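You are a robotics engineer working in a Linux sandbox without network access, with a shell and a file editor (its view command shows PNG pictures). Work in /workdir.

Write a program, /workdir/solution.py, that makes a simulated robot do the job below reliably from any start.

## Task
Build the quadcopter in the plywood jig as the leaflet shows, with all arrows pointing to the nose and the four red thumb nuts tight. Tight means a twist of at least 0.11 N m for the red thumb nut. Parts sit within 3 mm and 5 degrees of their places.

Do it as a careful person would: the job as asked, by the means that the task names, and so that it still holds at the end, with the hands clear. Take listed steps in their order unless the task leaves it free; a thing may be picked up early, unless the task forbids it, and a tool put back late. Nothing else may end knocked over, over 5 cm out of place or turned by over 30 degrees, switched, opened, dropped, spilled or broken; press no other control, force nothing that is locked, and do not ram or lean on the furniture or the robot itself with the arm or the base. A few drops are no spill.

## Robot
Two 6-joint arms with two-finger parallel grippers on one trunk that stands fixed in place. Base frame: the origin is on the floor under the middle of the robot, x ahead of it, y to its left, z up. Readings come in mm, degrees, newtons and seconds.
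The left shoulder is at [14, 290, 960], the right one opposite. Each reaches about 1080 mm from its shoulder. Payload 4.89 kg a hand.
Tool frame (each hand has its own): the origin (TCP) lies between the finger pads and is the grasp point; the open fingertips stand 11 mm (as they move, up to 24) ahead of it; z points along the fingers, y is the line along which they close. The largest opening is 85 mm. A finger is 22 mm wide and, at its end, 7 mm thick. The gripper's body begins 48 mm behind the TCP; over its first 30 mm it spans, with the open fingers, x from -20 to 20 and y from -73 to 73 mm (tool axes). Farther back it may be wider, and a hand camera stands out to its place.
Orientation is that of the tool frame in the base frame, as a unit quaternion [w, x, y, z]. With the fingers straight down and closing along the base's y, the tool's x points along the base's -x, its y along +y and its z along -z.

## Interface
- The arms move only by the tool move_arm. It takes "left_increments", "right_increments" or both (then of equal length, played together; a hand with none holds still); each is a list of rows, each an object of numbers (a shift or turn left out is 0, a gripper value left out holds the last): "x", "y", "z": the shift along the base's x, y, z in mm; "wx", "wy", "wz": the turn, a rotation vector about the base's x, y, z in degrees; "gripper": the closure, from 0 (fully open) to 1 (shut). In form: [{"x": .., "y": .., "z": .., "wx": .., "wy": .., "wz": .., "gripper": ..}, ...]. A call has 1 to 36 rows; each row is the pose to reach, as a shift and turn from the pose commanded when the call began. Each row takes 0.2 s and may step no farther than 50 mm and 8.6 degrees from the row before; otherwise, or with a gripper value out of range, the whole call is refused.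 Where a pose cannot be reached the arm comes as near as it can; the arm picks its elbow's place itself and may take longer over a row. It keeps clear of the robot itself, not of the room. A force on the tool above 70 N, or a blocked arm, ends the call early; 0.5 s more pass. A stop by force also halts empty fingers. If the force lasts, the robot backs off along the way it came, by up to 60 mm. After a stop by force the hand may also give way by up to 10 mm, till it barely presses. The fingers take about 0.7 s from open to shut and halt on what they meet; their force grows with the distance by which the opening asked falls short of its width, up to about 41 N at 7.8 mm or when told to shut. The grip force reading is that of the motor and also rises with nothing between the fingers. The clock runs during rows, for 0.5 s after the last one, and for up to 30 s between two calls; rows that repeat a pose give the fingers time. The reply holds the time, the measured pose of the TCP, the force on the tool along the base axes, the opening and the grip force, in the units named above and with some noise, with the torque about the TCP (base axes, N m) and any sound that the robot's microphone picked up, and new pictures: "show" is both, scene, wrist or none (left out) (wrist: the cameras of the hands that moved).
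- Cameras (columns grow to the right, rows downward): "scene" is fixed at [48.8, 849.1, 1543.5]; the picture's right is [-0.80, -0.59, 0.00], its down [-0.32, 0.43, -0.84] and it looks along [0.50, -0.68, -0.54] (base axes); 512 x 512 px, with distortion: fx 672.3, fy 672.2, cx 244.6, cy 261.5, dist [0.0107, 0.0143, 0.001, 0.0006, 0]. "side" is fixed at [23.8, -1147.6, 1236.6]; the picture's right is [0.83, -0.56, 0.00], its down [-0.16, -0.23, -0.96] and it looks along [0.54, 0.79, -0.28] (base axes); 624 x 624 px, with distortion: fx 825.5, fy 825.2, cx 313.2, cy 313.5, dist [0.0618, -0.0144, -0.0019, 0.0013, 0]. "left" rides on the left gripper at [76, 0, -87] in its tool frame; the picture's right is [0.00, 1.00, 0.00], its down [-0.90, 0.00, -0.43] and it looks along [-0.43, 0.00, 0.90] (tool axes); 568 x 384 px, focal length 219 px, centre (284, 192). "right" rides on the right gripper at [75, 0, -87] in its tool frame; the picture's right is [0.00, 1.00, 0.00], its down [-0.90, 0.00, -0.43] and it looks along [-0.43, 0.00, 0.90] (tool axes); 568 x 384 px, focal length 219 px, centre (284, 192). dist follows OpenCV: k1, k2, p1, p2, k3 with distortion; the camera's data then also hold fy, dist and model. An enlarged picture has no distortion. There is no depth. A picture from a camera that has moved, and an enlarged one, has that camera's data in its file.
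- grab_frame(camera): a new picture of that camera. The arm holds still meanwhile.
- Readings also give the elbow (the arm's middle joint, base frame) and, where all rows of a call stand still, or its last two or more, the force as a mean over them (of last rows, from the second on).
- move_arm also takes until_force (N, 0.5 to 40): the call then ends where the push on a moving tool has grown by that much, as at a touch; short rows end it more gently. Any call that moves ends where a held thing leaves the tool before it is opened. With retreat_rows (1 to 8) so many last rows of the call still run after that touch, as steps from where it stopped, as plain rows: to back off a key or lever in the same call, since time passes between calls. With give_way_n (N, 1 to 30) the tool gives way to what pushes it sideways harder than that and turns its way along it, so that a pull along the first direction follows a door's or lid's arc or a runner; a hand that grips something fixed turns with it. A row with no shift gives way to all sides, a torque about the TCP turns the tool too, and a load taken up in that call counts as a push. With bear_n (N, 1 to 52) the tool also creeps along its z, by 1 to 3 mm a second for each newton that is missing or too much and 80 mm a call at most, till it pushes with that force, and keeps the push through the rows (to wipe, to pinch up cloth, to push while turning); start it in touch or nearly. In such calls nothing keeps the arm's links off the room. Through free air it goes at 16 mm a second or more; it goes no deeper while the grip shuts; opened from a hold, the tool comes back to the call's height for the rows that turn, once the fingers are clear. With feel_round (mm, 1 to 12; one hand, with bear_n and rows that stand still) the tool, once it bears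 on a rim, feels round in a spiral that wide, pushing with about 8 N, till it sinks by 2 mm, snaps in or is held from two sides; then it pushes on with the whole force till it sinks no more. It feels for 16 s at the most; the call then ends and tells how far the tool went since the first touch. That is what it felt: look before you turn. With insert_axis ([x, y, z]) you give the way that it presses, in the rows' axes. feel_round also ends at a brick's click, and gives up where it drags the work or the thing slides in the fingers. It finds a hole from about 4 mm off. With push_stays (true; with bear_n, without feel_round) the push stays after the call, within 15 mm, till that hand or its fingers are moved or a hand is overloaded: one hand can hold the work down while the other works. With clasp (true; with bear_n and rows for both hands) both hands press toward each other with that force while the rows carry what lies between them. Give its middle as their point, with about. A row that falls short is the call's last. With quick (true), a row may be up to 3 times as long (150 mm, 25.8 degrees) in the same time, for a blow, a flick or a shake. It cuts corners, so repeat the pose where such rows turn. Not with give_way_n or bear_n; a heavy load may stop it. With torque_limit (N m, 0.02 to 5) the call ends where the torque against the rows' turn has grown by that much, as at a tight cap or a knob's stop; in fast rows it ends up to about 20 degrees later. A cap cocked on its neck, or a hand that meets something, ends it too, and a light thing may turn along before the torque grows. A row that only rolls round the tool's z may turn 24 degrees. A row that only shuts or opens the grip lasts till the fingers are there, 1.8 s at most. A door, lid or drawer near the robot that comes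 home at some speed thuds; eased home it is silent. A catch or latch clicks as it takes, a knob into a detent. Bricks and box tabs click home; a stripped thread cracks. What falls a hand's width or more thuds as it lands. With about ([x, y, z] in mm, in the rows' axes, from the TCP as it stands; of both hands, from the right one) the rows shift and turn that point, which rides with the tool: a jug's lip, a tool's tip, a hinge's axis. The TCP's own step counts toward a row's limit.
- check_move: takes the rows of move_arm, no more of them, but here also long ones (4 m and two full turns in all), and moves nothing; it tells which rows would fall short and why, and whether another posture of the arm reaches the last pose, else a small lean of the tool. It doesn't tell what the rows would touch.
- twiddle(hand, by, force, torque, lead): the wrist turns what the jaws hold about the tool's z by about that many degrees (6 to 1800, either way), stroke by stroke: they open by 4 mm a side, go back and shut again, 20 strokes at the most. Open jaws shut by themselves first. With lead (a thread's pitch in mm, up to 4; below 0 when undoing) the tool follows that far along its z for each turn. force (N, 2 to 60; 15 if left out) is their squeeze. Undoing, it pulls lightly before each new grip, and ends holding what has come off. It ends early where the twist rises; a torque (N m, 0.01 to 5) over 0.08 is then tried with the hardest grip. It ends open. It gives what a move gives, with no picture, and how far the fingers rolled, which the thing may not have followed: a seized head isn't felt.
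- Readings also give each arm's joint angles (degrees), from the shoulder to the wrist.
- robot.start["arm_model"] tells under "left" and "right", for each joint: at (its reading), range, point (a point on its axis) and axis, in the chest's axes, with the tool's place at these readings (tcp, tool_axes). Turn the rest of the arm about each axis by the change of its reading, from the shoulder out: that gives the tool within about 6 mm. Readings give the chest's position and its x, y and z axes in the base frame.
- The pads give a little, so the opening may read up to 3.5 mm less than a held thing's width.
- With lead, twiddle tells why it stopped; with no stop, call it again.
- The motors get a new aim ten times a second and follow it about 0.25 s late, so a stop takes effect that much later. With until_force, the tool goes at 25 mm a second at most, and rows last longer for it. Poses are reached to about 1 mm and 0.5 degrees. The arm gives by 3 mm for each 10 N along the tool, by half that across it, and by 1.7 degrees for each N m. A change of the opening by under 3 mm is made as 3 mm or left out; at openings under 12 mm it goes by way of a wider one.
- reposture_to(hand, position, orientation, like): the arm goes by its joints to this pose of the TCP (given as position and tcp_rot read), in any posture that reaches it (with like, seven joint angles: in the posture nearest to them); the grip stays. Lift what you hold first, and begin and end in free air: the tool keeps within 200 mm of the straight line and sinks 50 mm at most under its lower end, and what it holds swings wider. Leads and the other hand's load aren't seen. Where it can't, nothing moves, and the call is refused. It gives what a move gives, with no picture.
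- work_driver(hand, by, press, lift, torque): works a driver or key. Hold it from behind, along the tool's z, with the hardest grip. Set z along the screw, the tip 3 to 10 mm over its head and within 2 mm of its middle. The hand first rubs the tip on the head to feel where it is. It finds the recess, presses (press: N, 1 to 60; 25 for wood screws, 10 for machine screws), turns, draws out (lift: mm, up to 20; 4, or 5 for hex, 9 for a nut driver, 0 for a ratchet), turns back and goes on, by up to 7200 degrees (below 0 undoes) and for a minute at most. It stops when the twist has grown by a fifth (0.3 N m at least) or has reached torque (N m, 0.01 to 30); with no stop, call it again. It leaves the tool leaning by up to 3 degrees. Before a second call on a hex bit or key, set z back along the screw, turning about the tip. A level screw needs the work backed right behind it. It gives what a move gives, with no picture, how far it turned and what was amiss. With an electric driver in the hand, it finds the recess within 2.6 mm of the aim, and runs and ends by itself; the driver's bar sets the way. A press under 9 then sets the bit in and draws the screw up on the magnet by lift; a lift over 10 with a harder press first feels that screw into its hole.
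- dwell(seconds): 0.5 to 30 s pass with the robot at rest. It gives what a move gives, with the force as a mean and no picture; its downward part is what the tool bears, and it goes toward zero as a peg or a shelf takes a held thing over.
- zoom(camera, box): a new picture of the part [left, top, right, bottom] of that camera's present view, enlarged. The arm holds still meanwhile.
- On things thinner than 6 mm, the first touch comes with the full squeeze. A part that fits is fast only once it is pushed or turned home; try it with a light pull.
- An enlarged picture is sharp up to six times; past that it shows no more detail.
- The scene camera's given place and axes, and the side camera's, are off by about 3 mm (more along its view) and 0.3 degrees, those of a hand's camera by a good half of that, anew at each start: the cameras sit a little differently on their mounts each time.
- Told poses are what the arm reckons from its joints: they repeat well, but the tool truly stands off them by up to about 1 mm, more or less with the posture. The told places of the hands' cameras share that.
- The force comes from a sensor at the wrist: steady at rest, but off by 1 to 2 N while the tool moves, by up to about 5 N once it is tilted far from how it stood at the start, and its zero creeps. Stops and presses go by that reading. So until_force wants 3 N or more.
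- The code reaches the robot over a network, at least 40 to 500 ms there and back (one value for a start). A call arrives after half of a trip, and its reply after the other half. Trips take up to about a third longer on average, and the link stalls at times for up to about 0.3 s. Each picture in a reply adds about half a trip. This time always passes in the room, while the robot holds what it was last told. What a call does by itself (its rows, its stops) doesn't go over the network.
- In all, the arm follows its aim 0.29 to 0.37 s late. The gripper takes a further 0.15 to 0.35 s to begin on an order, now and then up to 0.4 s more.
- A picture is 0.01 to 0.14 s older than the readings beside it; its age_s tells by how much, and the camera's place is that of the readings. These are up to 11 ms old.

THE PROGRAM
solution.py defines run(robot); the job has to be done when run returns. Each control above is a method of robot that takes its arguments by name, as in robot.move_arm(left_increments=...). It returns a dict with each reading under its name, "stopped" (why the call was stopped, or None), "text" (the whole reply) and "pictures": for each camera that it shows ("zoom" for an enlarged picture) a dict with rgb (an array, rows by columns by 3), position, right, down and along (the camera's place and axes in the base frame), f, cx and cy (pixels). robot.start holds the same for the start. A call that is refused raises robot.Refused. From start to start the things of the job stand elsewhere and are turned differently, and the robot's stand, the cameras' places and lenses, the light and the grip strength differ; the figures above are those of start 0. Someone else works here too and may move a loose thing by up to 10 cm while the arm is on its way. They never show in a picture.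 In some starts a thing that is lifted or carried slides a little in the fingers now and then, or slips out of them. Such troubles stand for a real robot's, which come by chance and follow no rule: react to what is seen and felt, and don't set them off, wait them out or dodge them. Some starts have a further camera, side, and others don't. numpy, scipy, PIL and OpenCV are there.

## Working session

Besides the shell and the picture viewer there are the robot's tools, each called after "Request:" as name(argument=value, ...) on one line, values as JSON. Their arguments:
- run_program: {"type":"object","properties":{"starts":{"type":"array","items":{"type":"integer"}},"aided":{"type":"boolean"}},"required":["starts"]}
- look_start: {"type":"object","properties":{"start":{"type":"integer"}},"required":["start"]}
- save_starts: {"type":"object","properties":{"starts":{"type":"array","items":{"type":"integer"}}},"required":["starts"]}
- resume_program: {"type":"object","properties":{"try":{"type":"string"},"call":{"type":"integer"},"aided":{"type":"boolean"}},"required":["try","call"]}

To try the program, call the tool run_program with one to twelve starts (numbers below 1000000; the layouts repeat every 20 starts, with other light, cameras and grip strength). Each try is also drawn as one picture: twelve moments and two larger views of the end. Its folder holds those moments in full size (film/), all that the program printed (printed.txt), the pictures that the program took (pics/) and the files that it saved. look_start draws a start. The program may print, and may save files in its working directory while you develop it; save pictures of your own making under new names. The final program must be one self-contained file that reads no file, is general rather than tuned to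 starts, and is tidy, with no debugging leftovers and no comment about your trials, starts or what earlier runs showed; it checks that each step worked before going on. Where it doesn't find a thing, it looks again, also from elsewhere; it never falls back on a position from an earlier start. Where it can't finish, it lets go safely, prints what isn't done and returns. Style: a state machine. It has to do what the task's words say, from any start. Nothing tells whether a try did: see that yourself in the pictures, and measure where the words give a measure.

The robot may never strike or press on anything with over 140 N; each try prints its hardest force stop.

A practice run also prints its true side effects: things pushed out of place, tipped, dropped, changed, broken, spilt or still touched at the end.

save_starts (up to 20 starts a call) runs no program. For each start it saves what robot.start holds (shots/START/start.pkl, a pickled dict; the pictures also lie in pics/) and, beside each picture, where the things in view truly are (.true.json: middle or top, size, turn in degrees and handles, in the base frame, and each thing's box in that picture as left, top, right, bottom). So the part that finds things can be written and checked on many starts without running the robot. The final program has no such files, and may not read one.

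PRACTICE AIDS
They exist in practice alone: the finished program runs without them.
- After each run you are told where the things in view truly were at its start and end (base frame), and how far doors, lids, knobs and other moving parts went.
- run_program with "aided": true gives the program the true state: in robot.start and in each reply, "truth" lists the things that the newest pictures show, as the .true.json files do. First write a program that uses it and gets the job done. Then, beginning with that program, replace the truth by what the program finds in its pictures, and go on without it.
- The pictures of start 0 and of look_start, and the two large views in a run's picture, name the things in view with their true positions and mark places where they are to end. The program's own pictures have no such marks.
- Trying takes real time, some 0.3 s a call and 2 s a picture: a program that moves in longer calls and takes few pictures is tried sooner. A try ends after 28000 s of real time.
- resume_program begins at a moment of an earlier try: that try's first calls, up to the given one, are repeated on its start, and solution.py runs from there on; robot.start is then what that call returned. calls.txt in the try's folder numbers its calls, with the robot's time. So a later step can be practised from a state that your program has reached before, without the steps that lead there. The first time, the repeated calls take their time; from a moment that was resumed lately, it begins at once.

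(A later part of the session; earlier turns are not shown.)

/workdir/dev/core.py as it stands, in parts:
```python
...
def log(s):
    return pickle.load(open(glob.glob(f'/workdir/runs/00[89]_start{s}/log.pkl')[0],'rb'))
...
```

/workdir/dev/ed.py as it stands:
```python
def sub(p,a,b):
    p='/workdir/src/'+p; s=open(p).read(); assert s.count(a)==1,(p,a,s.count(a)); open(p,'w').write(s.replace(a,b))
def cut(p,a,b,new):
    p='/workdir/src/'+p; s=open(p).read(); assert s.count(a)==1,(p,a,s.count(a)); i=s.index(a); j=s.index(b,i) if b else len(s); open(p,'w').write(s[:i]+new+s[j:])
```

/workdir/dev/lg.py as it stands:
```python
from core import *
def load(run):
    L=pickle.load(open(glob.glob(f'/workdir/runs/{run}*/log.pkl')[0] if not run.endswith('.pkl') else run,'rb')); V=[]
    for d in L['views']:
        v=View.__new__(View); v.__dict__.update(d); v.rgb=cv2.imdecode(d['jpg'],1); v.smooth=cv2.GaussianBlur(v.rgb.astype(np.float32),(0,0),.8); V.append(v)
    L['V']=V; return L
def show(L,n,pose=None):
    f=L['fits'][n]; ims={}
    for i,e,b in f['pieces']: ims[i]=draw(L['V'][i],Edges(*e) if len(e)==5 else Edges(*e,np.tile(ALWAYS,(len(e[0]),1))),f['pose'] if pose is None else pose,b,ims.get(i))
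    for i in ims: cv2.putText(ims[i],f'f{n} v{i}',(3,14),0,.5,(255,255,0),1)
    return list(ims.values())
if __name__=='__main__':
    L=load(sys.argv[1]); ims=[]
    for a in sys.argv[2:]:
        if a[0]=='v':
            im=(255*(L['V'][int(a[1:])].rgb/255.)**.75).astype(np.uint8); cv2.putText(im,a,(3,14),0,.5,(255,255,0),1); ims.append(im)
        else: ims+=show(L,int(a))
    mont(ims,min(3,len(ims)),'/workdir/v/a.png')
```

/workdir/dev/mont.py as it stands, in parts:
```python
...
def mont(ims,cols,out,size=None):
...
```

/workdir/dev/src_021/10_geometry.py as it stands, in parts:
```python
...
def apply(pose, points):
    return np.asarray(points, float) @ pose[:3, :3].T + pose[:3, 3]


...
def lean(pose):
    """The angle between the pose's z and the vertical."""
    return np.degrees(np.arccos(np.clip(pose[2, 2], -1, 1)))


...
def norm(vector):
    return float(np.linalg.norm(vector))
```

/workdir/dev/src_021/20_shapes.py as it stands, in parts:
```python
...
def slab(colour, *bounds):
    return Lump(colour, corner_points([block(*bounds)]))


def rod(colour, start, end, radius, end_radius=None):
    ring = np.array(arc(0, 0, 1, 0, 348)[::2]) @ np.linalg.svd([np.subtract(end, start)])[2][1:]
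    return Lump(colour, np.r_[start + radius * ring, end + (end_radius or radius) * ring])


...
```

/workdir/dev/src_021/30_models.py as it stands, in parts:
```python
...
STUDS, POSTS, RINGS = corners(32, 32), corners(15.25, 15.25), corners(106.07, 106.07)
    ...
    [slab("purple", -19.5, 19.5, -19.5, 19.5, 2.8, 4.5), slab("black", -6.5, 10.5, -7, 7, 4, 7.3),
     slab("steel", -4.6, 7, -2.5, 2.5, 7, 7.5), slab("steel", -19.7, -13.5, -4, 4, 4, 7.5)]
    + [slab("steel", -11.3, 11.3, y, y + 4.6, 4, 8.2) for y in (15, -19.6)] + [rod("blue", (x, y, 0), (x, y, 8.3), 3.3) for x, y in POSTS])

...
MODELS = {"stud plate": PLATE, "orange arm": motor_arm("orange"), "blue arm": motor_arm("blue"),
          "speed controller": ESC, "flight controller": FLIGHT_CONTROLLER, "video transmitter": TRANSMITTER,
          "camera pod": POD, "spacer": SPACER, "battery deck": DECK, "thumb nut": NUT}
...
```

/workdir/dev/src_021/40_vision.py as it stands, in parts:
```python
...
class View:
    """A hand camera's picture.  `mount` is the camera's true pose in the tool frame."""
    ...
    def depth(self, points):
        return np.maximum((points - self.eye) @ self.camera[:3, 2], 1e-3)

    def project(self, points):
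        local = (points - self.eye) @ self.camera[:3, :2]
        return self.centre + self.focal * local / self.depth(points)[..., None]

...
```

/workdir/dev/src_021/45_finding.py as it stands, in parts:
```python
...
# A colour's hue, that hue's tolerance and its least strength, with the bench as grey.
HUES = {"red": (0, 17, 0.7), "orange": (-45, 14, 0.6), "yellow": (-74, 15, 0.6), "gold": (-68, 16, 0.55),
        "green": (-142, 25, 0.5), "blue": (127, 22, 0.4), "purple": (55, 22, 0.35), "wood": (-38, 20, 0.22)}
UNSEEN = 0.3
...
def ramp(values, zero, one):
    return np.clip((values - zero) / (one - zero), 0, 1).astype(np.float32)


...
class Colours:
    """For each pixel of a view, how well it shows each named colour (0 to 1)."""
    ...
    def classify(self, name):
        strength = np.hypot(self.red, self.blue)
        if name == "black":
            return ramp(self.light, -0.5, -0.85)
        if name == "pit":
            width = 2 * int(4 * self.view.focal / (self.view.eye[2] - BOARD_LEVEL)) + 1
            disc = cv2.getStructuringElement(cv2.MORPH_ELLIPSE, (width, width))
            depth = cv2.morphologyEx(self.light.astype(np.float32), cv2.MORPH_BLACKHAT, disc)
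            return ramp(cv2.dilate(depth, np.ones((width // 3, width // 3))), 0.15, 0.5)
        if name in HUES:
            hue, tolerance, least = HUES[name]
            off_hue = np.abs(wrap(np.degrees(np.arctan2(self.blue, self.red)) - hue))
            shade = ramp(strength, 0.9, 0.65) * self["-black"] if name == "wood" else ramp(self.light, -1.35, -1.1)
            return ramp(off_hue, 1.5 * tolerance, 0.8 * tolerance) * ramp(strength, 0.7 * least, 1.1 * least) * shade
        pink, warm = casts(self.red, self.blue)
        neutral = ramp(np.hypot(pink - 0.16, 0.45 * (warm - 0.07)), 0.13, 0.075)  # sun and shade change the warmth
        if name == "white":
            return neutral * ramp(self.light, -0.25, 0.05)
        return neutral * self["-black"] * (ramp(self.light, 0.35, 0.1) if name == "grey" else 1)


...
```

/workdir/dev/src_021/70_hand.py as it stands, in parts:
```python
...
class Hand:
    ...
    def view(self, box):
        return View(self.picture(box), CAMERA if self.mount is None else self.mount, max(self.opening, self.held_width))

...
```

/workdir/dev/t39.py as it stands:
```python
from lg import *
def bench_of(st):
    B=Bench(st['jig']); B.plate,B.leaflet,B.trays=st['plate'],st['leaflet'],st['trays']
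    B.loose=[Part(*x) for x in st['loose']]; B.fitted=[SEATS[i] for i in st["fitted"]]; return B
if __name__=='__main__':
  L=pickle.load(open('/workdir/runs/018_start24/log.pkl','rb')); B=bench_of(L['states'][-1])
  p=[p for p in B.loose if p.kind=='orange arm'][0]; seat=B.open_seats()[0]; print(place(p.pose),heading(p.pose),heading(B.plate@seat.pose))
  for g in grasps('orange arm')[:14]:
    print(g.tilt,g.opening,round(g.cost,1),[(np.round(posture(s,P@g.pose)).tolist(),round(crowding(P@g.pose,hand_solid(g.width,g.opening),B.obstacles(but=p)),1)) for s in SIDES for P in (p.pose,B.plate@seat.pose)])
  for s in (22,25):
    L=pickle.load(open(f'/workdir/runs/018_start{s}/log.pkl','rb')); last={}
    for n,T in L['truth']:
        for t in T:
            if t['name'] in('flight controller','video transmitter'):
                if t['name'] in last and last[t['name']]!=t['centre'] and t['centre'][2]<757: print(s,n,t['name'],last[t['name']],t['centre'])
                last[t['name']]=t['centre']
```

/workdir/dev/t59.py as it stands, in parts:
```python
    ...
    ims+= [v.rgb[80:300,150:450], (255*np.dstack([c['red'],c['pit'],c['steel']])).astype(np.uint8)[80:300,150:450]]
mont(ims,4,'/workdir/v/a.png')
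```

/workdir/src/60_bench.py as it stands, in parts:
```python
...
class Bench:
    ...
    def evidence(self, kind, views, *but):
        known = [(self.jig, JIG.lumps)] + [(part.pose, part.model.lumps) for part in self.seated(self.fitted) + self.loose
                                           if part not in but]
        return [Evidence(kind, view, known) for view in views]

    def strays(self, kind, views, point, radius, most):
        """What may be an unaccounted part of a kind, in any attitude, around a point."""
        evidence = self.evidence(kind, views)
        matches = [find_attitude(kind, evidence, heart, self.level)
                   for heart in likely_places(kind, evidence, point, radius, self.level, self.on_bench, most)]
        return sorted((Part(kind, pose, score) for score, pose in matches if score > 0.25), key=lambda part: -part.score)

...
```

```bash
cd /workdir/dev; cat > t61.py <<'P'
# show strays results:  t61.py RUN:call ...
from t39 import *
def paint(view,kind,pose,col=(0,255,0),im=None):
    im=(255*(view.rgb/255.)**.75).astype(np.uint8) if im is None else im
    for l in MODELS[kind].lumps:
        h=cv2.convexHull((view.project(apply(pose,l.corners))*16).astype(np.int32)); cv2.polylines(im,[h],True,col,1,cv2.LINE_AA,4)
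    return im
_L={}
def case(a):
    run,call=a.split(':'); run=run if '_' in run else '021_start'+run
    if run not in _L: _L.clear(); _L[run]=load(run)
    L=_L[run]; s=min(L['strays'],key=lambda s:abs(s['call']-int(call))); return s,[L['V'][i] for i in s['views']],bench_of(s['state']),L
if __name__=='__main__':
    ims=[]
    for a in sys.argv[1:]:
        s,V,B,L=case(a); print(a,s['call'],s['kind'],[round(x[0],2) for x in s['found']],len(V))
        for v in V[:3]:
            im=paint(v,s['kind'],s['found'][0][1]) if s['found'] else (255*(v.rgb/255.)**.75).astype(np.uint8)
            cv2.putText(im,f'{a} v{v.n}',(3,14),0,.5,(255,255,0),1); ims.append(im)
    mont(ims,3,'/workdir/v/a.png')
P
grep -h identify ../runs/021_start{29,33,20}/debug.txt | sed -n '1p;2p' ; for s in 29 33 20 30; do grep -m1 "identify None" ../runs/021_start$s/debug.txt; done
```

```text
[ 68  128]     identify None
[ 77  144]     identify None
[ 68  128]     identify None
[104  194]     identify None
[ 73  129]     identify None
[174  351]     identify None
```

```bash
cd /workdir/dev; python t61.py 24:103 29:68 33:104 20:73
```

```text
24:103 103 orange arm [0.38] 3Traceback (most recent call last):
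  File "/workdir/dev/t61.py", line 19, in <module>
    cv2.putText(im,f'{a} v{v.n}',(3,14),0,.5,(255,255,0),1); ims.append(im)
                           ^^^
AttributeError: 'View' object has no attribute 'n'
```

View /workdir/v/a.png

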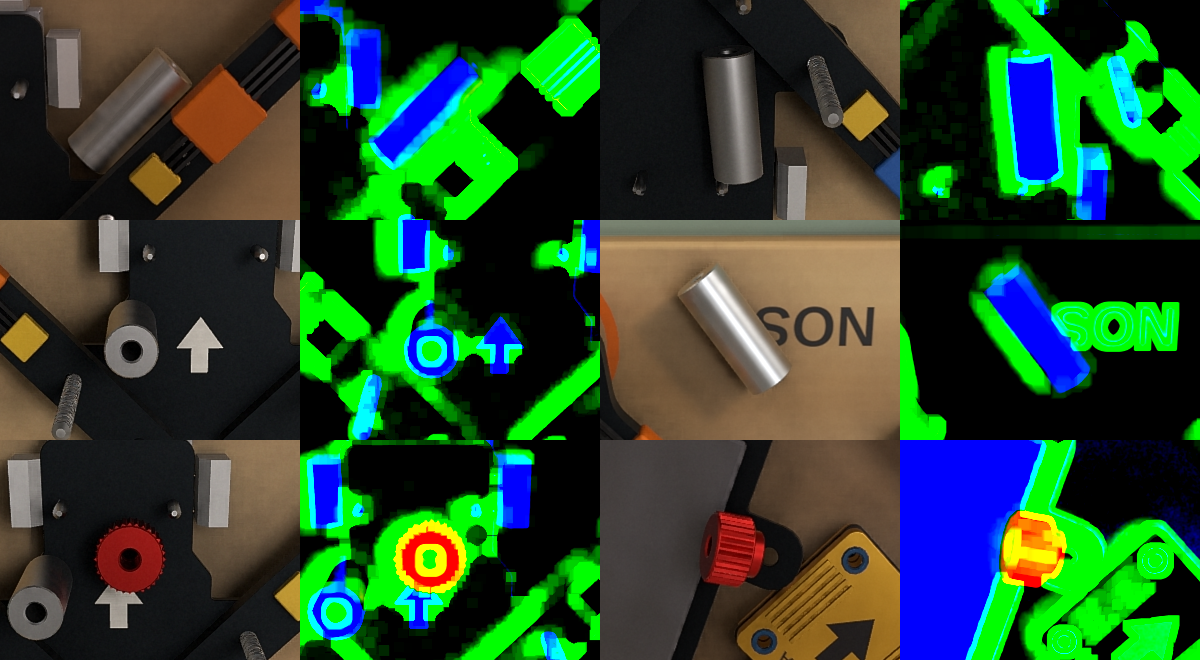

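```bash
cd /workdir/dev; sed -i 's/v.smooth=cv2.GaussianBlur(v.rgb.astype(np.float32),(0,0),.8); V.append(v)/v.smooth=cv2.GaussianBlur(v.rgb.astype(np.float32),(0,0),.8); v.n=len(V); V.append(v)/' lg.py; python t61.py 24:103 29:68 33:104 20:73
```

```text
bash: 27462 Killed                     python t61.py 24:103 29:68 33:104 20:73
```

View /workdir/v/a.png

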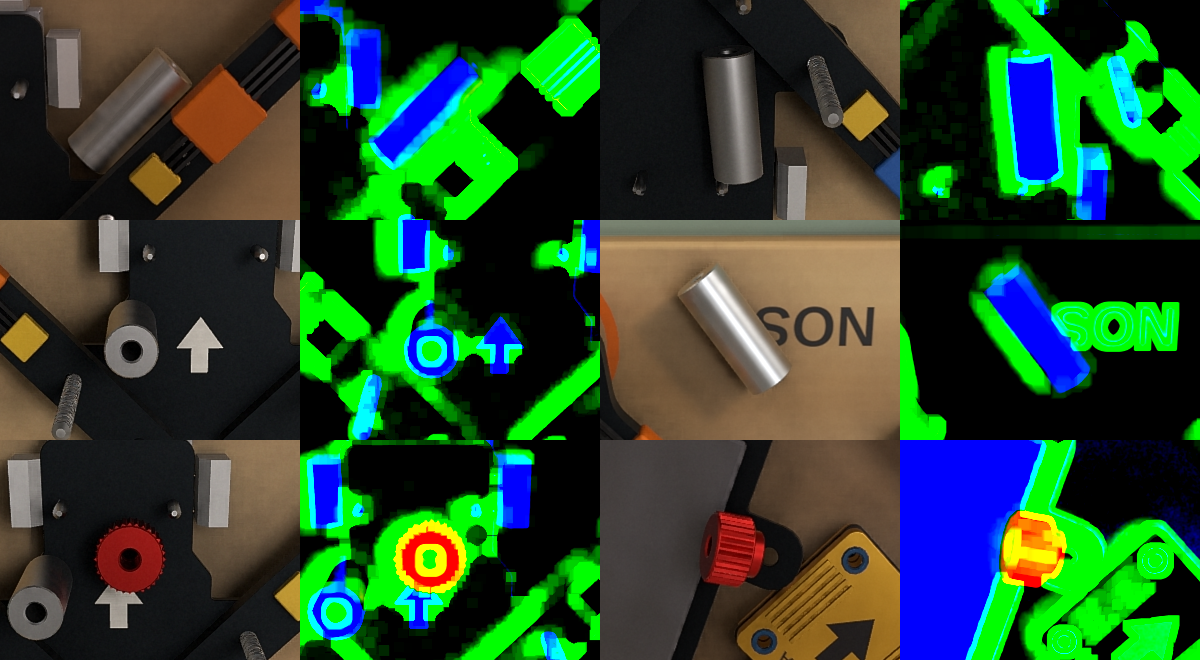

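```bash
cd /workdir/dev; python - <<'P'
s=open('lg.py').read()
i=s.index('def load'); j=s.index('def show')
s=s[:i]+'''class Lazy:
    def __init__(s,ds): s.ds=ds
    def __len__(s): return len(s.ds)
    def __getitem__(s,i):
        d=s.ds[i]; v=View.__new__(View); v.__dict__.update(d); v.rgb=cv2.imdecode(d['jpg'],1); v.smooth=cv2.GaussianBlur(v.rgb.astype(np.float32),(0,0),.8); v.n=i; return v
def load(run):
    L=pickle.load(open(glob.glob(f'/workdir/runs/{run}*/log.pkl')[0] if not run.endswith('.pkl') else run,'rb'))
    L['V']=Lazy(L['views']); return L
'''+s[j:]
open('lg.py','w').write(s)
P
python t61.py 24:103 29:68 33:104 20:73; du -sh /workdir/runs; df -h /workdir | tail -1
```

```text
24:103 103 orange arm [0.38] 3
29:68 68 orange arm [0.36] 3
33:104 104 orange arm [0.3] 3
20:73 73 orange arm [0.27, 0.26] 3
5.2G	/workdir/runs
/dev/vda        252G  6.9G   75G   9% /
```

View /workdir/v/a.png

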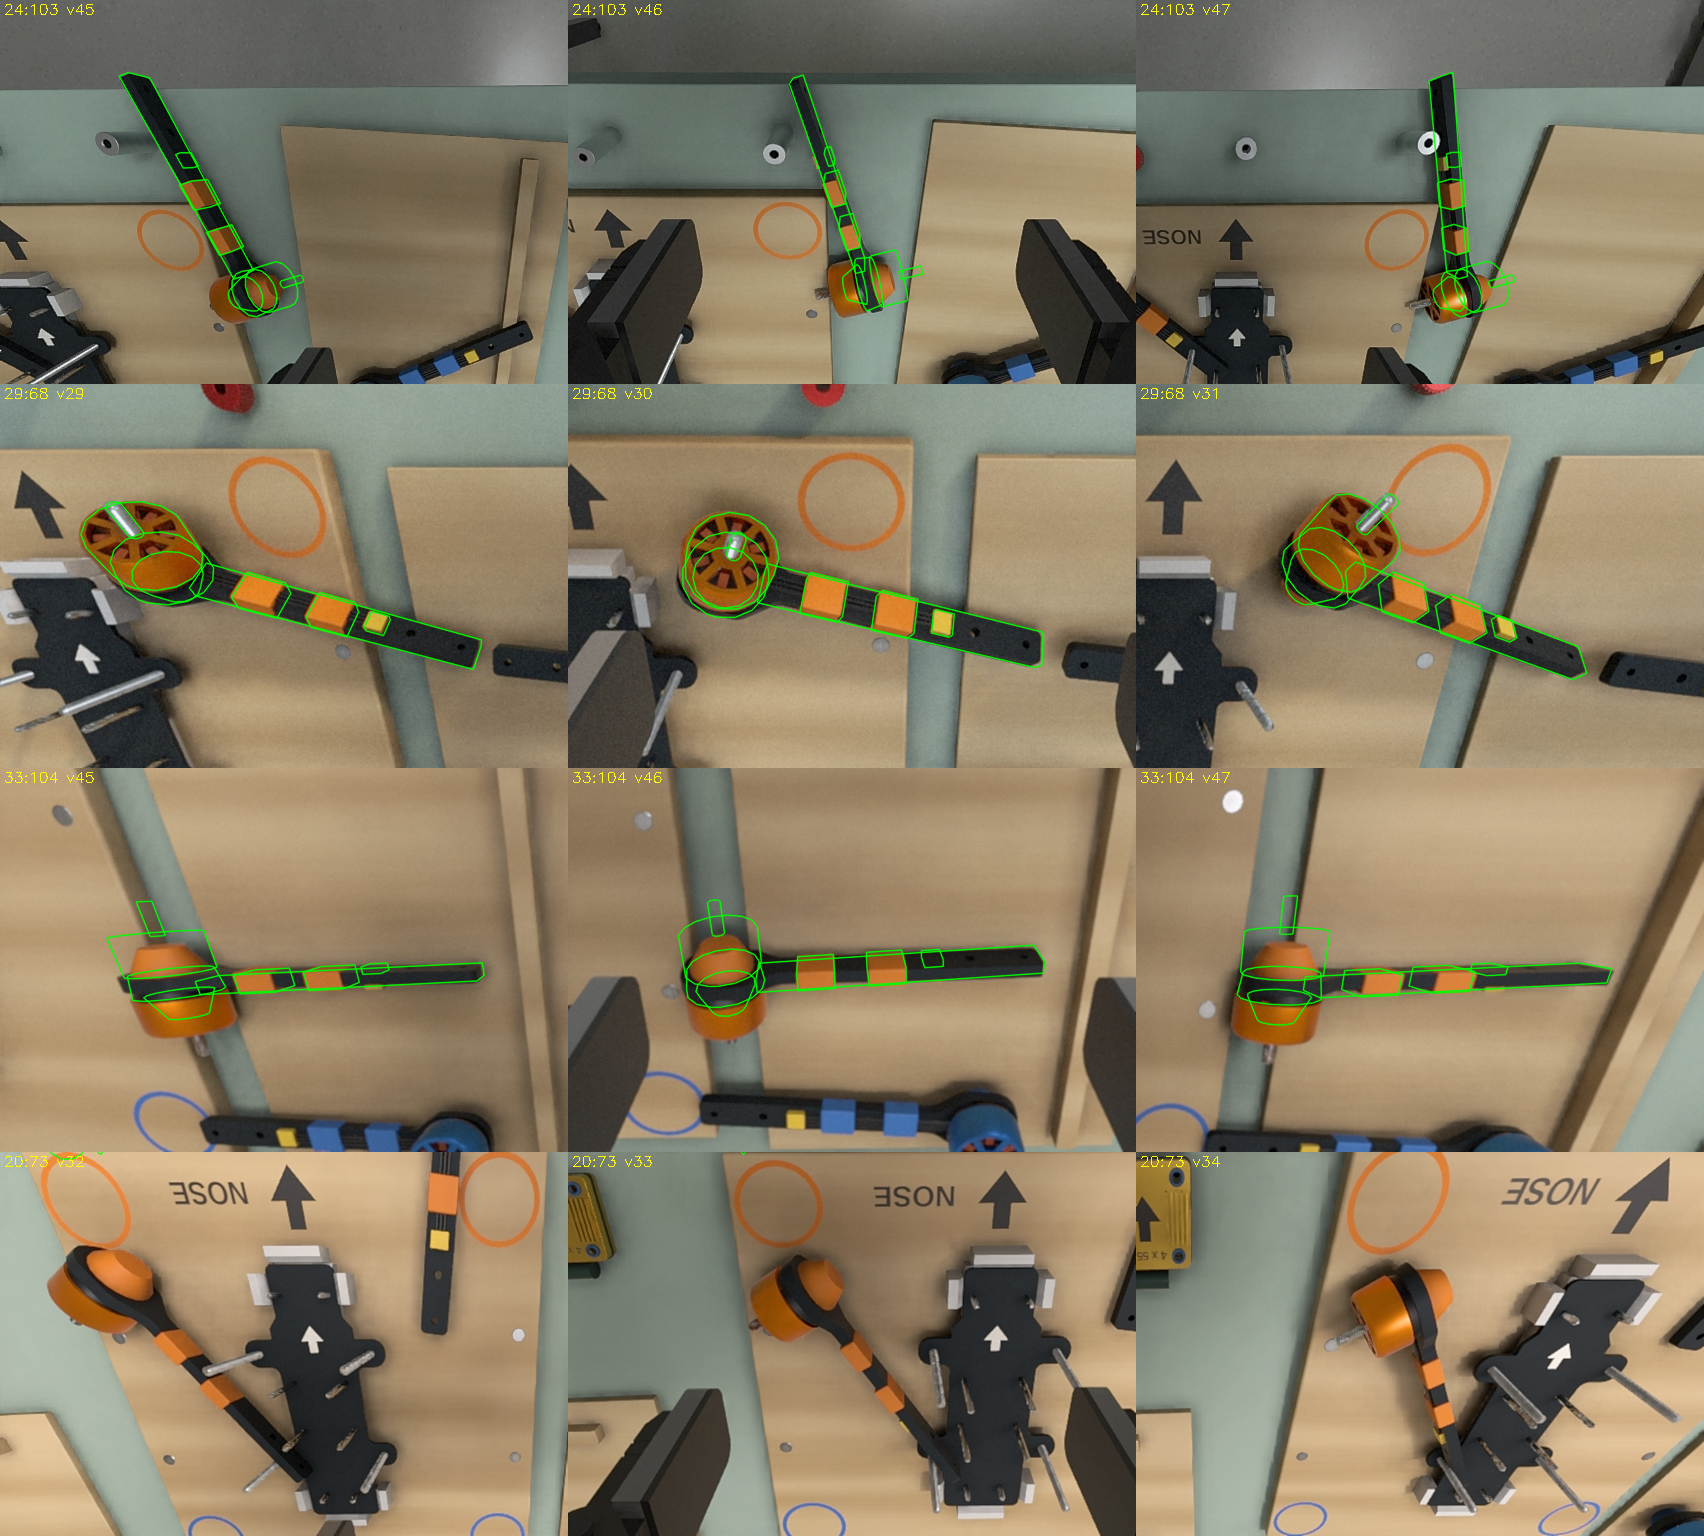

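```bash
cd /workdir/dev; cat > t62.py <<'P'
from t61 import *
ims=[]
for a in sys.argv[1:]:
    s,V,B,L=case(a)
    for e in B.evidence(s['kind'],V)[1:3]:
        m=np.zeros(e.view.rgb.shape,np.float32)
        for k in range(min(3,len(e.pro))): m[...,k]=e.pro[k]
        ims.append((255*m).astype(np.uint8))
        c=Colours(e.view)
mont([cv2.resize(i,None,fx=.7,fy=.7,interpolation=cv2.INTER_AREA) for i in ims],4,'/workdir/v/a.png')
P
python t62.py 24:103 29:68 33:104 20:73
```

```text
(no output)
```

View /workdir/v/a.png

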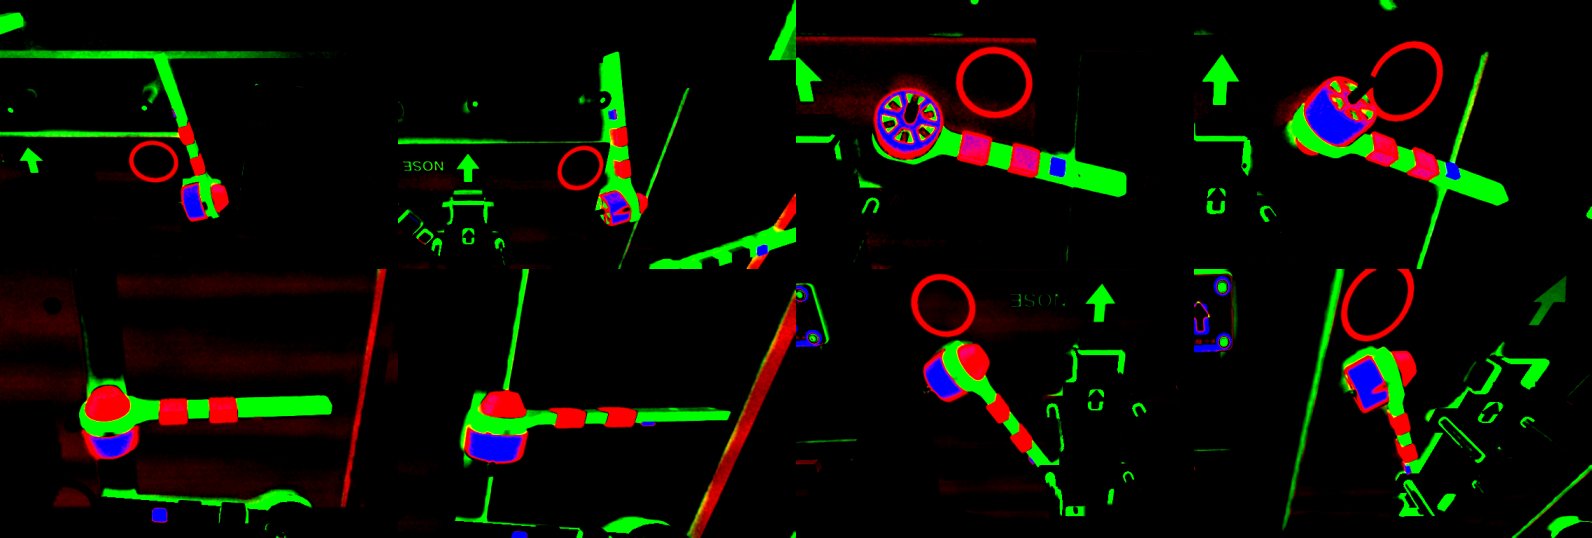

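```bash
cd /workdir/dev; cat > t63.py <<'P'
from t61 import *
def st(name,c,m):
    if m.sum()>20: print(f'   {name:8s} n {m.sum():6d} red',np.percentile(c.red[m],[5,50,95]),'blue',np.percentile(c.blue[m],[5,50,95]),'light',np.percentile(c.light[m],[5,50,95]))
for a in sys.argv[1:]:
    s,V,B,L=case(a); c=Colours(V[2]); print(a)
    er=lambda m: cv2.erode(m.astype(np.uint8),np.ones((3,3)))>0
    st('yellow+',c,er((c['yellow']>.7)&(c.red>.55))); st('yellow-',c,er((c['yellow']>.7)&(c.red<.55))); st('orange',c,er(c['orange']>.9)); st('half',c,er((c['orange']>.2)&(c['orange']<.9))); st('wood',c,er(c['wood']>.9)); st('red',c,er(c['red']>.9))
P
python t63.py 24:103 29:68 33:104 20:73
```

```text
24:103
   yellow+  n    633 red [0.84 0.91 1.01] blue [-2.35 -1.97 -1.72] light [-0.19  0.09  0.74]
   yellow-  n    366 red [0.28 0.33 0.37] blue [-1.14 -0.92 -0.67] light [-0.48  0.45  0.78]
   orange   n   2806 red [0.46 0.78 0.91] blue [-1.16 -0.76 -0.49] light [-0.61  0.4   0.7 ]
   half     n    254 red [0.32 0.97 1.01] blue [-2.   -1.79 -0.44] light [-0.44 -0.13  0.29]
   wood     n  78221 red [0.28 0.31 0.35] blue [-0.26 -0.23 -0.19] light [-0.06  0.51  0.63]
   red      n     73 red [1.27 1.73 1.92] blue [-0.08 -0.04  0.05] light [-0.13 -0.    0.05]
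29:68
   yellow+  n   3144 red [0.81 0.88 0.96] blue [-2.51 -2.2  -1.71] light [-0.1   0.04  0.28]
   yellow-  n    341 red [0.28 0.31 0.37] blue [-1.34 -1.07 -0.81] light [-0.28  0.52  0.64]
   orange   n   4992 red [0.7  0.77 1.04] blue [-1.24 -0.97 -0.68] light [-0.37  0.45  0.65]
   half     n   1057 red [0.32 0.37 0.87] blue [-1.51 -0.39 -0.32] light [-0.91 -0.45  0.02]
   wood     n 121580 red [0.25 0.28 0.32] blue [-0.25 -0.21 -0.16] light [-0.09  0.26  0.41]
   red      n    245 red [0.99 1.19 1.36] blue [-0.07  0.06  0.1 ] light [-0.73  0.45  0.68]
33:104
   yellow+  n   2264 red [0.84 0.89 0.99] blue [-2.5  -2.3  -1.78] light [-0.02  0.24  0.48]
   yellow-  n    198 red [0.29 0.31 0.33] blue [-1.1  -0.93 -0.71] light [-0.13  0.43  0.58]
   orange   n   4102 red [0.7  0.77 0.87] blue [-1.19 -0.82 -0.55] light [-0.42  0.43  0.64]
   half     n   5733 red [0.39 0.41 0.43] blue [-0.45 -0.41 -0.37] light [-0.63 -0.4  -0.26]
   wood     n 166282 red [0.26 0.29 0.33] blue [-0.26 -0.22 -0.18] light [-0.03  0.36  0.51]
20:73
   yellow+  n   1941 red [0.82 0.89 0.99] blue [-2.42 -2.24 -1.89] light [-0.02  0.09  0.57]
   yellow-  n   4451 red [0.38 0.41 0.43] blue [-1.13 -1.01 -0.8 ] light [-0.13  0.03  0.2 ]
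   orange   n   3401 red [0.7  0.78 0.89] blue [-1.18 -0.83 -0.6 ] light [-0.19  0.48  0.66]
   half     n    100 red [0.32 0.39 0.53] blue [-0.8  -0.64 -0.31] light [-0.68 -0.32  0.43]
   wood     n 103476 red [0.28 0.31 0.33] blue [-0.26 -0.21 -0.17] light [-0.03  0.45  0.56]
```

```bash
cd /workdir/dev; python - <<'P'
from ed import *
sub('45_finding.py','''HUES = {"red": (0, 17, 0.7), "orange": (-45, 14, 0.6), "yellow": (-74, 15, 0.6), "gold": (-68, 16, 0.55),
        "green": (-142, 25, 0.5), "blue": (127, 22, 0.4), "purple": (55, 22, 0.35), "wood": (-38, 20, 0.22)}''','''HUES = {"red": (0, 17, 0.7), "yellow": (-74, 15, 0.6), "gold": (-68, 16, 0.55), "green": (-142, 25, 0.5),
        "blue": (127, 22, 0.4), "purple": (55, 22, 0.35), "wood": (-38, 20, 0.22)}''')
sub('45_finding.py','''        if name in HUES:
''','''        lit = ramp(self.light, -1.35, -1.1)
        if name == "orange":
            return ramp(self.red, 0.5, 0.65) * ramp(self.blue, -0.25, -0.5) * lit
        if name in HUES:
''')
sub('45_finding.py','''if name == "wood" else ramp(self.light, -1.35, -1.1)''','''if name == "wood" else lit * self["-orange"]''')
P
cat > t64.py <<'P'
# redo identify offline
from t61 import *
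ims=[]
for a in sys.argv[1:]:
    s,V,B,L=case(a); t=time.time(); kind=s['kind']
    P=B.strays(kind,V,s['point'],s['radius'],3 if s['radius']<100 else 6)
    T=[t for n,TT in L['truth'] if n<=s['call'] for t in TT if NAME.get(t['name'])==kind][-4:]
    def vs(p):
        c=apply(p.pose,CENTRE[kind]); t=min(T,key=lambda t:norm(c-t['centre'])) if T else None
        return f"{p.score:.2f} lean {lean(p.pose):.0f}"+(f" err {(c-t['centre']).round(1)} true {t['tilt']}" if t else '')
    print(a,kind,f'{time.time()-t:.0f}s',' | '.join(map(vs,P[:3])))
    for v in V[-2:]:
        im=paint(v,kind,P[0].pose) if P else (255*(v.rgb/255.)**.75).astype(np.uint8)
        cv2.putText(im,f'{a} v{v.n}',(3,14),0,.5,(255,255,0),1); ims.append(cv2.resize(im,None,fx=.7,fy=.7,interpolation=cv2.INTER_AREA))
mont(ims,4,'/workdir/v/a.png')
P
grep -h "strays" ../runs/021_start30/debug.txt | head -4 | cut -c1-250; python t64.py 24:103 29:68 33:104 20:73 30:168 30:174
```

```text
[168  342]     strays flight controller v [72, 73] 1s 0.41 at [ 30. 106.   7.] lean 6 err [-0.3 -0.5  3. ] true tilt 180
[174  351]     strays flight controller v [74, 75, 76] 1s 0.34 at [ 30. 107.   6.] lean 1 err [-0.1 -0.8  1.9] true tilt 180
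[177  355]     strays flight controller v [77, 78] 1s 0.38 at [ 30. 106.   8.] lean 20 err [-0.1 -0.3  4.5] true tilt 180
[183  363]     strays flight controller v [79, 80, 81] 1s 0.35 at [ 30. 107.   5.] lean 1 err [ 0.  -0.7  1.5] true tilt 180
24:103 orange arm 3s 0.79 lean 92 err [ 1.2  0.1 -0.6] true 90
29:68 orange arm 2s 0.78 lean 51 err [-0.7  1.1 -0.2] true 52 | 0.75 lean 51 err [-1.   0.8  0.3] true 52
33:104 orange arm 2s 0.79 lean 88 err [0.6 1.  0.4] true 90 | 0.37 lean 90 err [   1.6 -107.8   34. ] true 90
20:73 orange arm 2s 0.72 lean 92 err [-0.2 -0.5 -2.3] true 90 | 0.29 lean 91 err [-142.3  -55.    27. ] true 90
30:168 flight controller 1s 0.41 lean 6 err [-0.3 -0.5  3. ] true 180
30:174 flight controller 1s 0.34 lean 1 err [-0.1 -0.8  1.9] true 180
```

View /workdir/v/a.png

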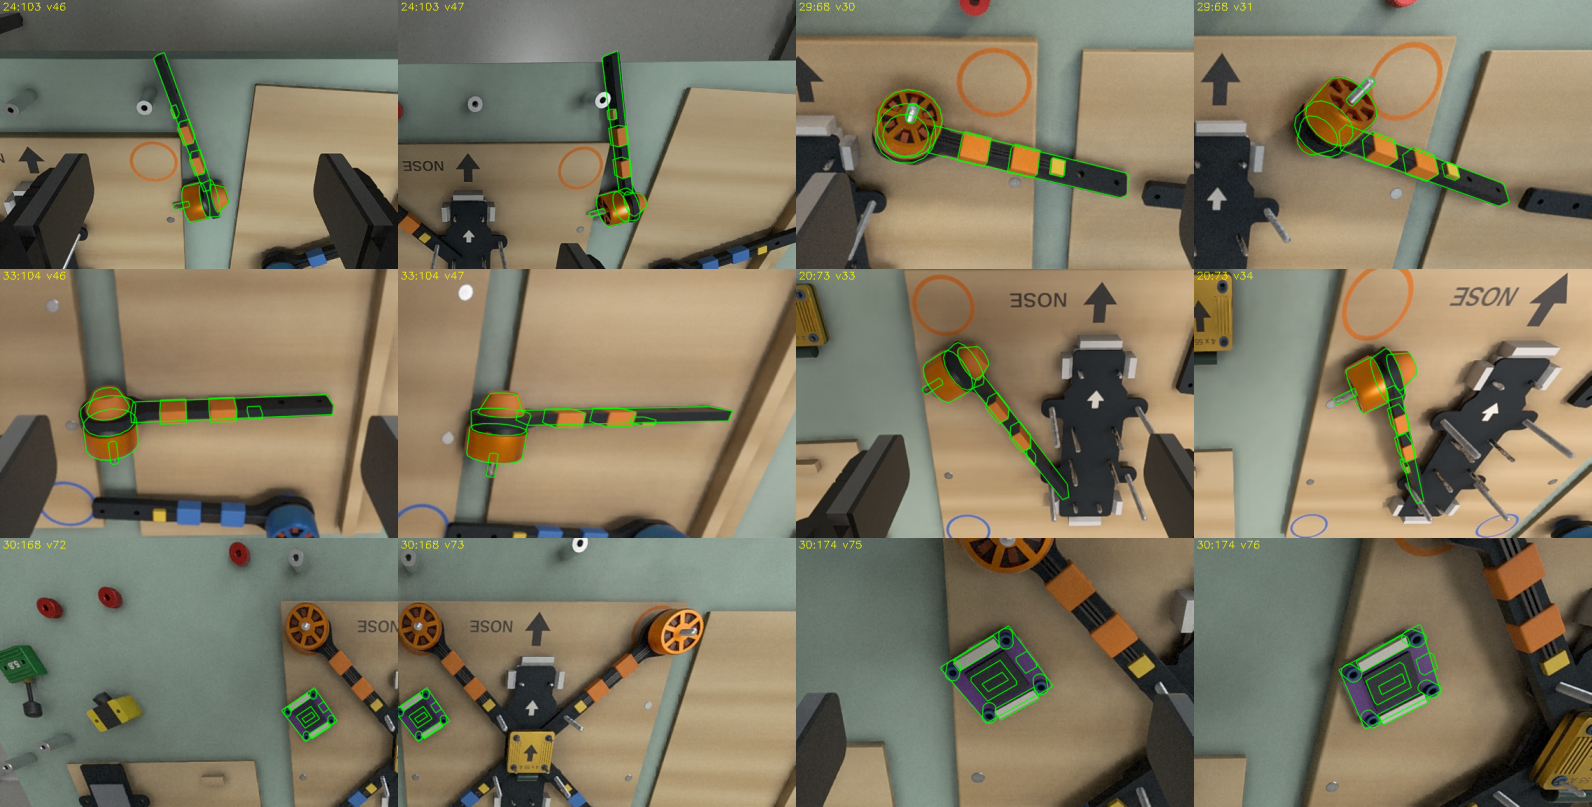

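```bash
cd /workdir/dev; grep -n "identify\|strays" ../runs/021_start21/debug.txt | grep -m2 -B1 "lean 17" | cut -c1-200; sed -n '/^\[15[6-9]/,/^\[168/p' ../runs/021_start30/debug.txt | cut -c1-220 | head -20; cat > t65.py <<'P'
from t61 import *
ims=[]
for a in sys.argv[1:]:
    s,V,B,L=case(a); c=apply(s['found'][0][1],CENTRE[s['kind']])
    for v in V:
        p=v.project(c); r=38*v.focal/v.depth(c); k=200/r
        ims.append(cv2.warpAffine((255*(v.rgb/255.)**.6).astype(np.uint8),np.array([[k,0,200-k*p[0]],[0,k,200-k*p[1]]]),(400,400),flags=cv2.INTER_CUBIC))
mont(ims,3,'/workdir/v/a.png')
P
python t65.py 30:174 21:410
```

```text
265:[403  880]     strays speed controller v [149, 150] 4s 0.92 at [ 66. 184.  -2.] lean 161 err [0.1 1.9 5.7] true tilt 180 | 0.91 at [178. 280.   9.] lean 63 err [-111.5  -94.6   16.4] true tilt 180
266:[409  890]     strays speed controller v [151, 152, 153] 3s 0.83 at [ 66. 184.  -6.] lean 175 err [0.9 1.  1.5] true tilt 180
267:[409  890]     identify 0.83 at [ 66. 184.  -5.] lean 175 err [0.9 1.  2.4] true tilt 180
[156  322]     fit#68 measure_work v[68] sup 0.62 n 368 d [ 0.05 -0.24  0.13  0.    0.   -0.07] at [785.62  78.79 760.  ] 
[156  322]     fit#69 check v[68] sup 0.94 n 145 d [ 0.06 -0.28  0.3   0.57  0.12  0.08] at [785.69  78.51 768.8 ] 
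[156  322] judge
[156  322] == flight controller to [ 0.   0.  19.5] left tilt 0 open 53 cost 7.0 score 0.89 [170. 213.  -8.]
[158  326]     fit#70 refine v[69] sup 0.99 n 0 d [ 1.03 -1.44  0.08  0.    0.   -0.3 ] at [ 615.85 -135.18  739.59] 
[160  328]     fit#71 approach v[69, 70] sup 0.97 n 320 d [ 0.02 -0.07 -0.19 -0.    0.   -0.01] at [ 615.87 -135.26  739.4 ] 
[160  328]     fit#72 approach v[70] sup 0.89 n 160 d [-0.   -0.31  0.1   0.05 -0.06  0.01] at [ 615.87 -135.57  739.5 ] 
[160  328] grasp
[161  332]     move_arm {'until_force': 5} pos [616.3, -134.6, 764.2] F [-0.7, 0.7, 0.0] T [-0.13, -0.12, 0.01] w 54.1 |  14
[162  334]     width 39.3
[162  334] lift
[164  336]     fit#73 measure_held v[71] sup 0.98 n 126 d [-0.32 -0.14  0.    0.09 -0.16 -0.06] at [ 615.53 -135.18  769.58] 
[164  336] align
[165  340]     move_arm {} pos [726.9, 4.4, 852.0] F [-0.5, 0.3, 0.0] T [-0.06, -0.08, 0.0] w 0.0 | stopped in row 14 (left hand): the held thing left the tool; the commanded pose is now the measured one 20
[165  340] recover
[165  340] search_fallen
[168  342]     strays flight controller v [72, 73] 1s 0.41 at [ 30. 106.   7.] lean 6 err [-0.3 -0.5  3. ] true tilt 180
```

View /workdir/v/a.png

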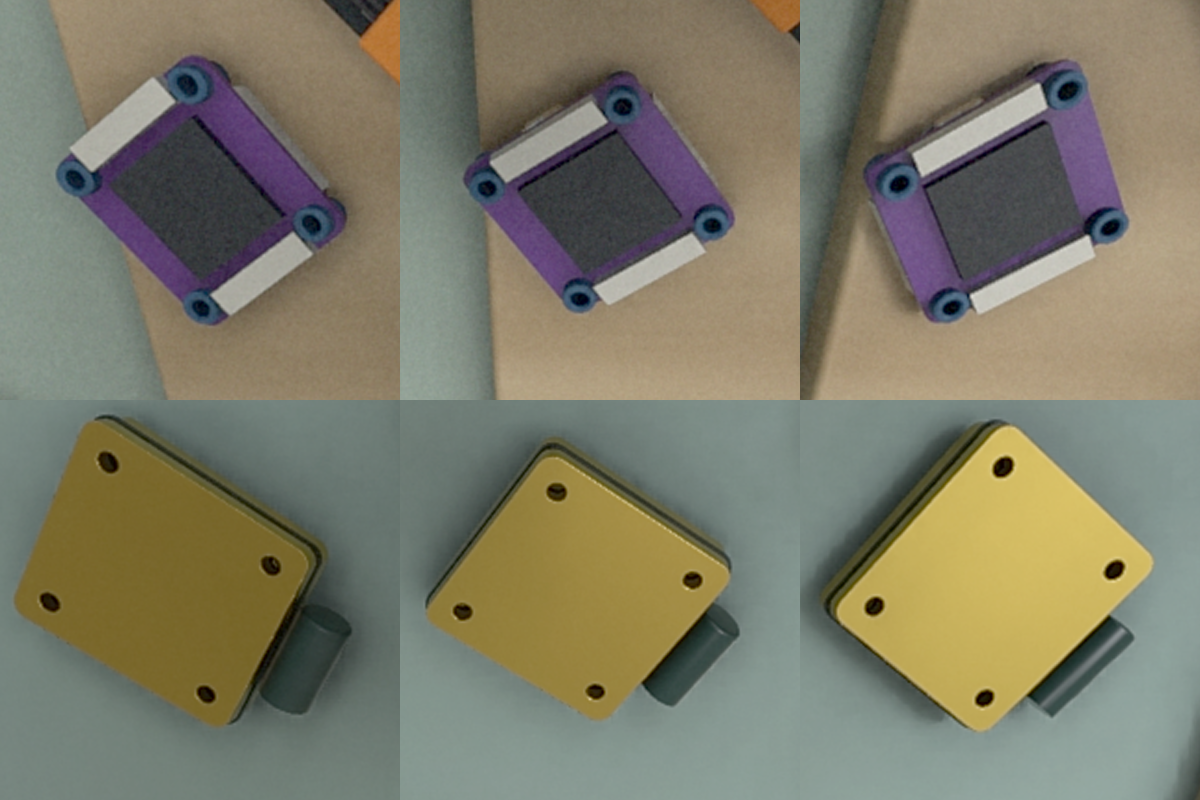

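```bash
cd /workdir/dev; python - <<'P'
from ed import *
sub('30_models.py','''     slab("steel", -4.6, 7, -2.5, 2.5, 7, 7.5), slab("steel", -19.7, -13.5, -4, 4, 4, 7.5)]
    + [slab("steel", -11.3, 11.3, y, y + 4.6, 4, 8.2) for y in (15, -19.6)] + [rod("blue", (x, y, 0), (x, y, 8.3), 3.3) for x, y in POSTS])''','''     slab("steel", -4.6, 7, -2.5, 2.5, 7, 7.5), slab("steel", -19.7, -13.5, -4, 4, 4, 7.5), slab("black", -12, 12, -12, 12, 1, 3)]
    + [slab("steel", *bounds) for a in (15, -19.6) for bounds in ((-11.3, 11.3, a, a + 4.6, 4, 8.2), (a, a + 4.6, -11.3, 11.3, 0, 3))]
    + [rod("blue", (x, y, 0), (x, y, 8.3), 3.3) for x, y in POSTS])''')
P
python t64.py 30:168 30:174 30:183; sed -n '/^\[107/,/^\[150/p' ../runs/021_start21/debug.txt | grep -v "fit#" | cut -c1-250 | sed 's/  */ /g' | head -50
```

```text
30:168 flight controller 1s 0.78 lean 171 err [ 2.4 -1.3 -7.3] true 180
30:174 flight controller 1s 0.70 lean 177 err [ 0.2 -0.9 -0.1] true 180
30:183 flight controller 1s 0.70 lean 178 err [ 0.3 -0.8 -0.3] true 180
[107 213] strays blue arm v [45, 46, 47] 3s 0.55 at [-1. 29. 22.] lean 90 err [0.2 0.5 0.9] true tilt 90
[107 213] identify 0.55 at [-1. 29. 21.] lean 90 err [0.2 0.5 0.1] true tilt 90
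[107 213] judge
[107 213] == blue arm to spot [150. -89. 5.] left tilt -30 open 22 cost 4.1 score 0.55 [-0. 28. 21.] Pinch(point=(111, 0, 3.5), axis='z', width=8, deeper=2.0) lean 90>90 tool 25>30
[109 223] attitude 0.49 v 48
[110 225] grasp
[111 229] move_arm {'until_force': 5} pos [788.8, 84.9, 789.1] F [-1.0, 0.0, -0.2] T [-0.01, -0.12, 0.05] w 22.4 | 15
[112 230] width 7.7
[112 230] lift
[113 232] put_down
[116 245] move_arm {'until_force': 4} pos [631.6, 320.6, 773.5] F [-0.4, 0.5, 1.3] T [-0.09, 0.03, 0.07] w 7.7 | stopped in row 14 16
[116 245] release
[118 249] search_fallen
[121 253] strays blue arm v [49, 50] 1s 0.83 at [ 165. -180. 1.] lean 88 err [-0.7 1.1 -0.4] true tilt 91
[127 262] strays blue arm v [51, 52, 53] 3s 0.81 at [ 164. -179. 1.] lean 89 err [-0.6 0.6 -0.3] true tilt 91 | 0.44 at [ 167. -295. 22.] lean 95 err [ -3.5 116.1 21.1] true tilt 91
[127 262] identify 0.81 at [ 164. -179. 1.] lean 89 err [-0.6 0.6 -0.6] true tilt 91
[127 262] == blue arm to spot [ 165. -179. -1.] left tilt 45 open 46 cost 4.2 score 0.81 [ 165. -179. 1.] Pinch(point=(150, 0, 20), axis='x', width=32, deeper=2.0) lean 89>0 tool 44>45
[129 267] attitude 0.77 v 54
[130 270] grasp
[131 273] move_arm {'until_force': 5} pos [600.6, 366.9, 769.7] F [-1.1, -0.6, 0.6] T [0.07, -0.02, 0.07] w 46.4 | 15
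[134 279] width 45.5
[134 279] search_fallen
[137 282] strays blue arm v [55, 56] 1s 0.83 at [ 165. -179. 1.] lean 87 err [0.1 0.9 0.1] true tilt 91
[143 291] strays blue arm v [57, 58, 59] 3s 0.80 at [ 165. -179. 1.] lean 89 err [ 0.1 0.5 -0.1] true tilt 91 | 0.43 at [ 168. -295. 22.] lean 96 err [ -3.1 116.2 20.5] true tilt 91
[143 291] identify 0.80 at [ 165. -179. 1.] lean 89 err [ 0.1 0.5 -0.4] true tilt 91
[143 291] == blue arm to spot [ 165. -179. -1.] left tilt 45 open 39 cost 8.5 score 0.80 [ 165. -179. 1.] Pinch(point=(150, 0, 20), axis='x', width=32, deeper=2.0) lean 89>0 tool 44>45
[145 297] attitude 0.76 v 60
[146 299] grasp
[147 303] move_arm {'until_force': 5} pos [600.5, 367.0, 769.6] F [-1.7, -0.4, 0.1] T [0.04, -0.15, 0.04] w 39.2 | 15
[150 309] width 38.7
[1075 2243] strays spacer v [461, 462, 463] 0s 
[1075 2243] identify None
[1079 2252] strays spacer v [464, 465] 2s 0.40 at [-154. -6. 10.] lean 87 err [122.1 -26. -21.1] true tilt 0
[1085 2266] strays spacer v [466, 467, 468] 2s 0.48 at [-179. 44. 32.] lean 40 err [148.2 -11.8 6.7] true tilt 0 | 0.41 at [-155. 4. 3.] lean 85 err [124.7 28.4 -22.4] true tilt 0 | 0.29 at [-114. 27. 68.] lean 76 err [83. 6.2 
[1085 2266] identify None
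[1089 2279] strays spacer v [469, 470] 2s 0.42 at [-124. 145. 94.] lean 58 err [ 92.7 -112. 68.1] true tilt 0 | 0.38 at [-142. 128. 66.] lean 60 err [110.2 -95.2 40.7] true tilt 0
[1095 2292] strays spacer v [471, 472, 473] 2s 0.32 at [-156. 110. 54.] lean 58 err [124.1 -77.1 27.9] true tilt 0 | 0.32 at [-154. 111. 50.] lean 60 err [122.3 -78.3 24.2] true tilt 0 | 0.32 at [-153. 110. 48.] lean 61 err [121. -77.
[1095 2292] identify None
[1101 2303] strays spacer v [474, 475, 476] 2s 0.33 at [-160. 108. 53.] lean 56 err [128.7 -75.4 27.6] true tilt 0 | 0.33 at [-160. 111. 52.] lean 58 err [128.4 -78.2 26.1] true tilt 0 | 0.32 at [-156. 106. 44.] lean 61 err [124.4 -72.
[1101 2303] identify None
[1104 2309] strays spacer v [477, 478] 2s 0.39 at [ 56. 469. 72.] lean 70 err [ -27.3 -436.5 39.3] true tilt 0 | 0.37 at [ 77. 460. 109.] lean 72 err [ -47.7 -426.7 76.1] true tilt 0 | 0.35 at [ 38. 467. 35.] lean 76 err [ -9. -434.1 2
[1110 2318] strays spacer v [479, 480, 481] 0s 
[1110 2318] identify None
[1116 2325] strays spacer v [482, 483, 484] 1s 
[1116 2325] identify None
[1120 2333] strays spacer v [485, 486] 2s 0.38 at [ 228. -199. 77.] lean 71 err [-194.7 168.9 46.9] true tilt 0 | 0.37 at [ 228. -115. 60.] lean 89 err [-194.7 84.8 29.7] true tilt 0 | 0.36 at [ 227. -112. 67.] lean 86 err [-194.4 
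[1126 2342] strays spacer v [487, 488, 489] 0s 
[1126 2342] identify None
[1132 2349] strays spacer v [490, 491, 492] 0s 
[1132 2349] identify None
```

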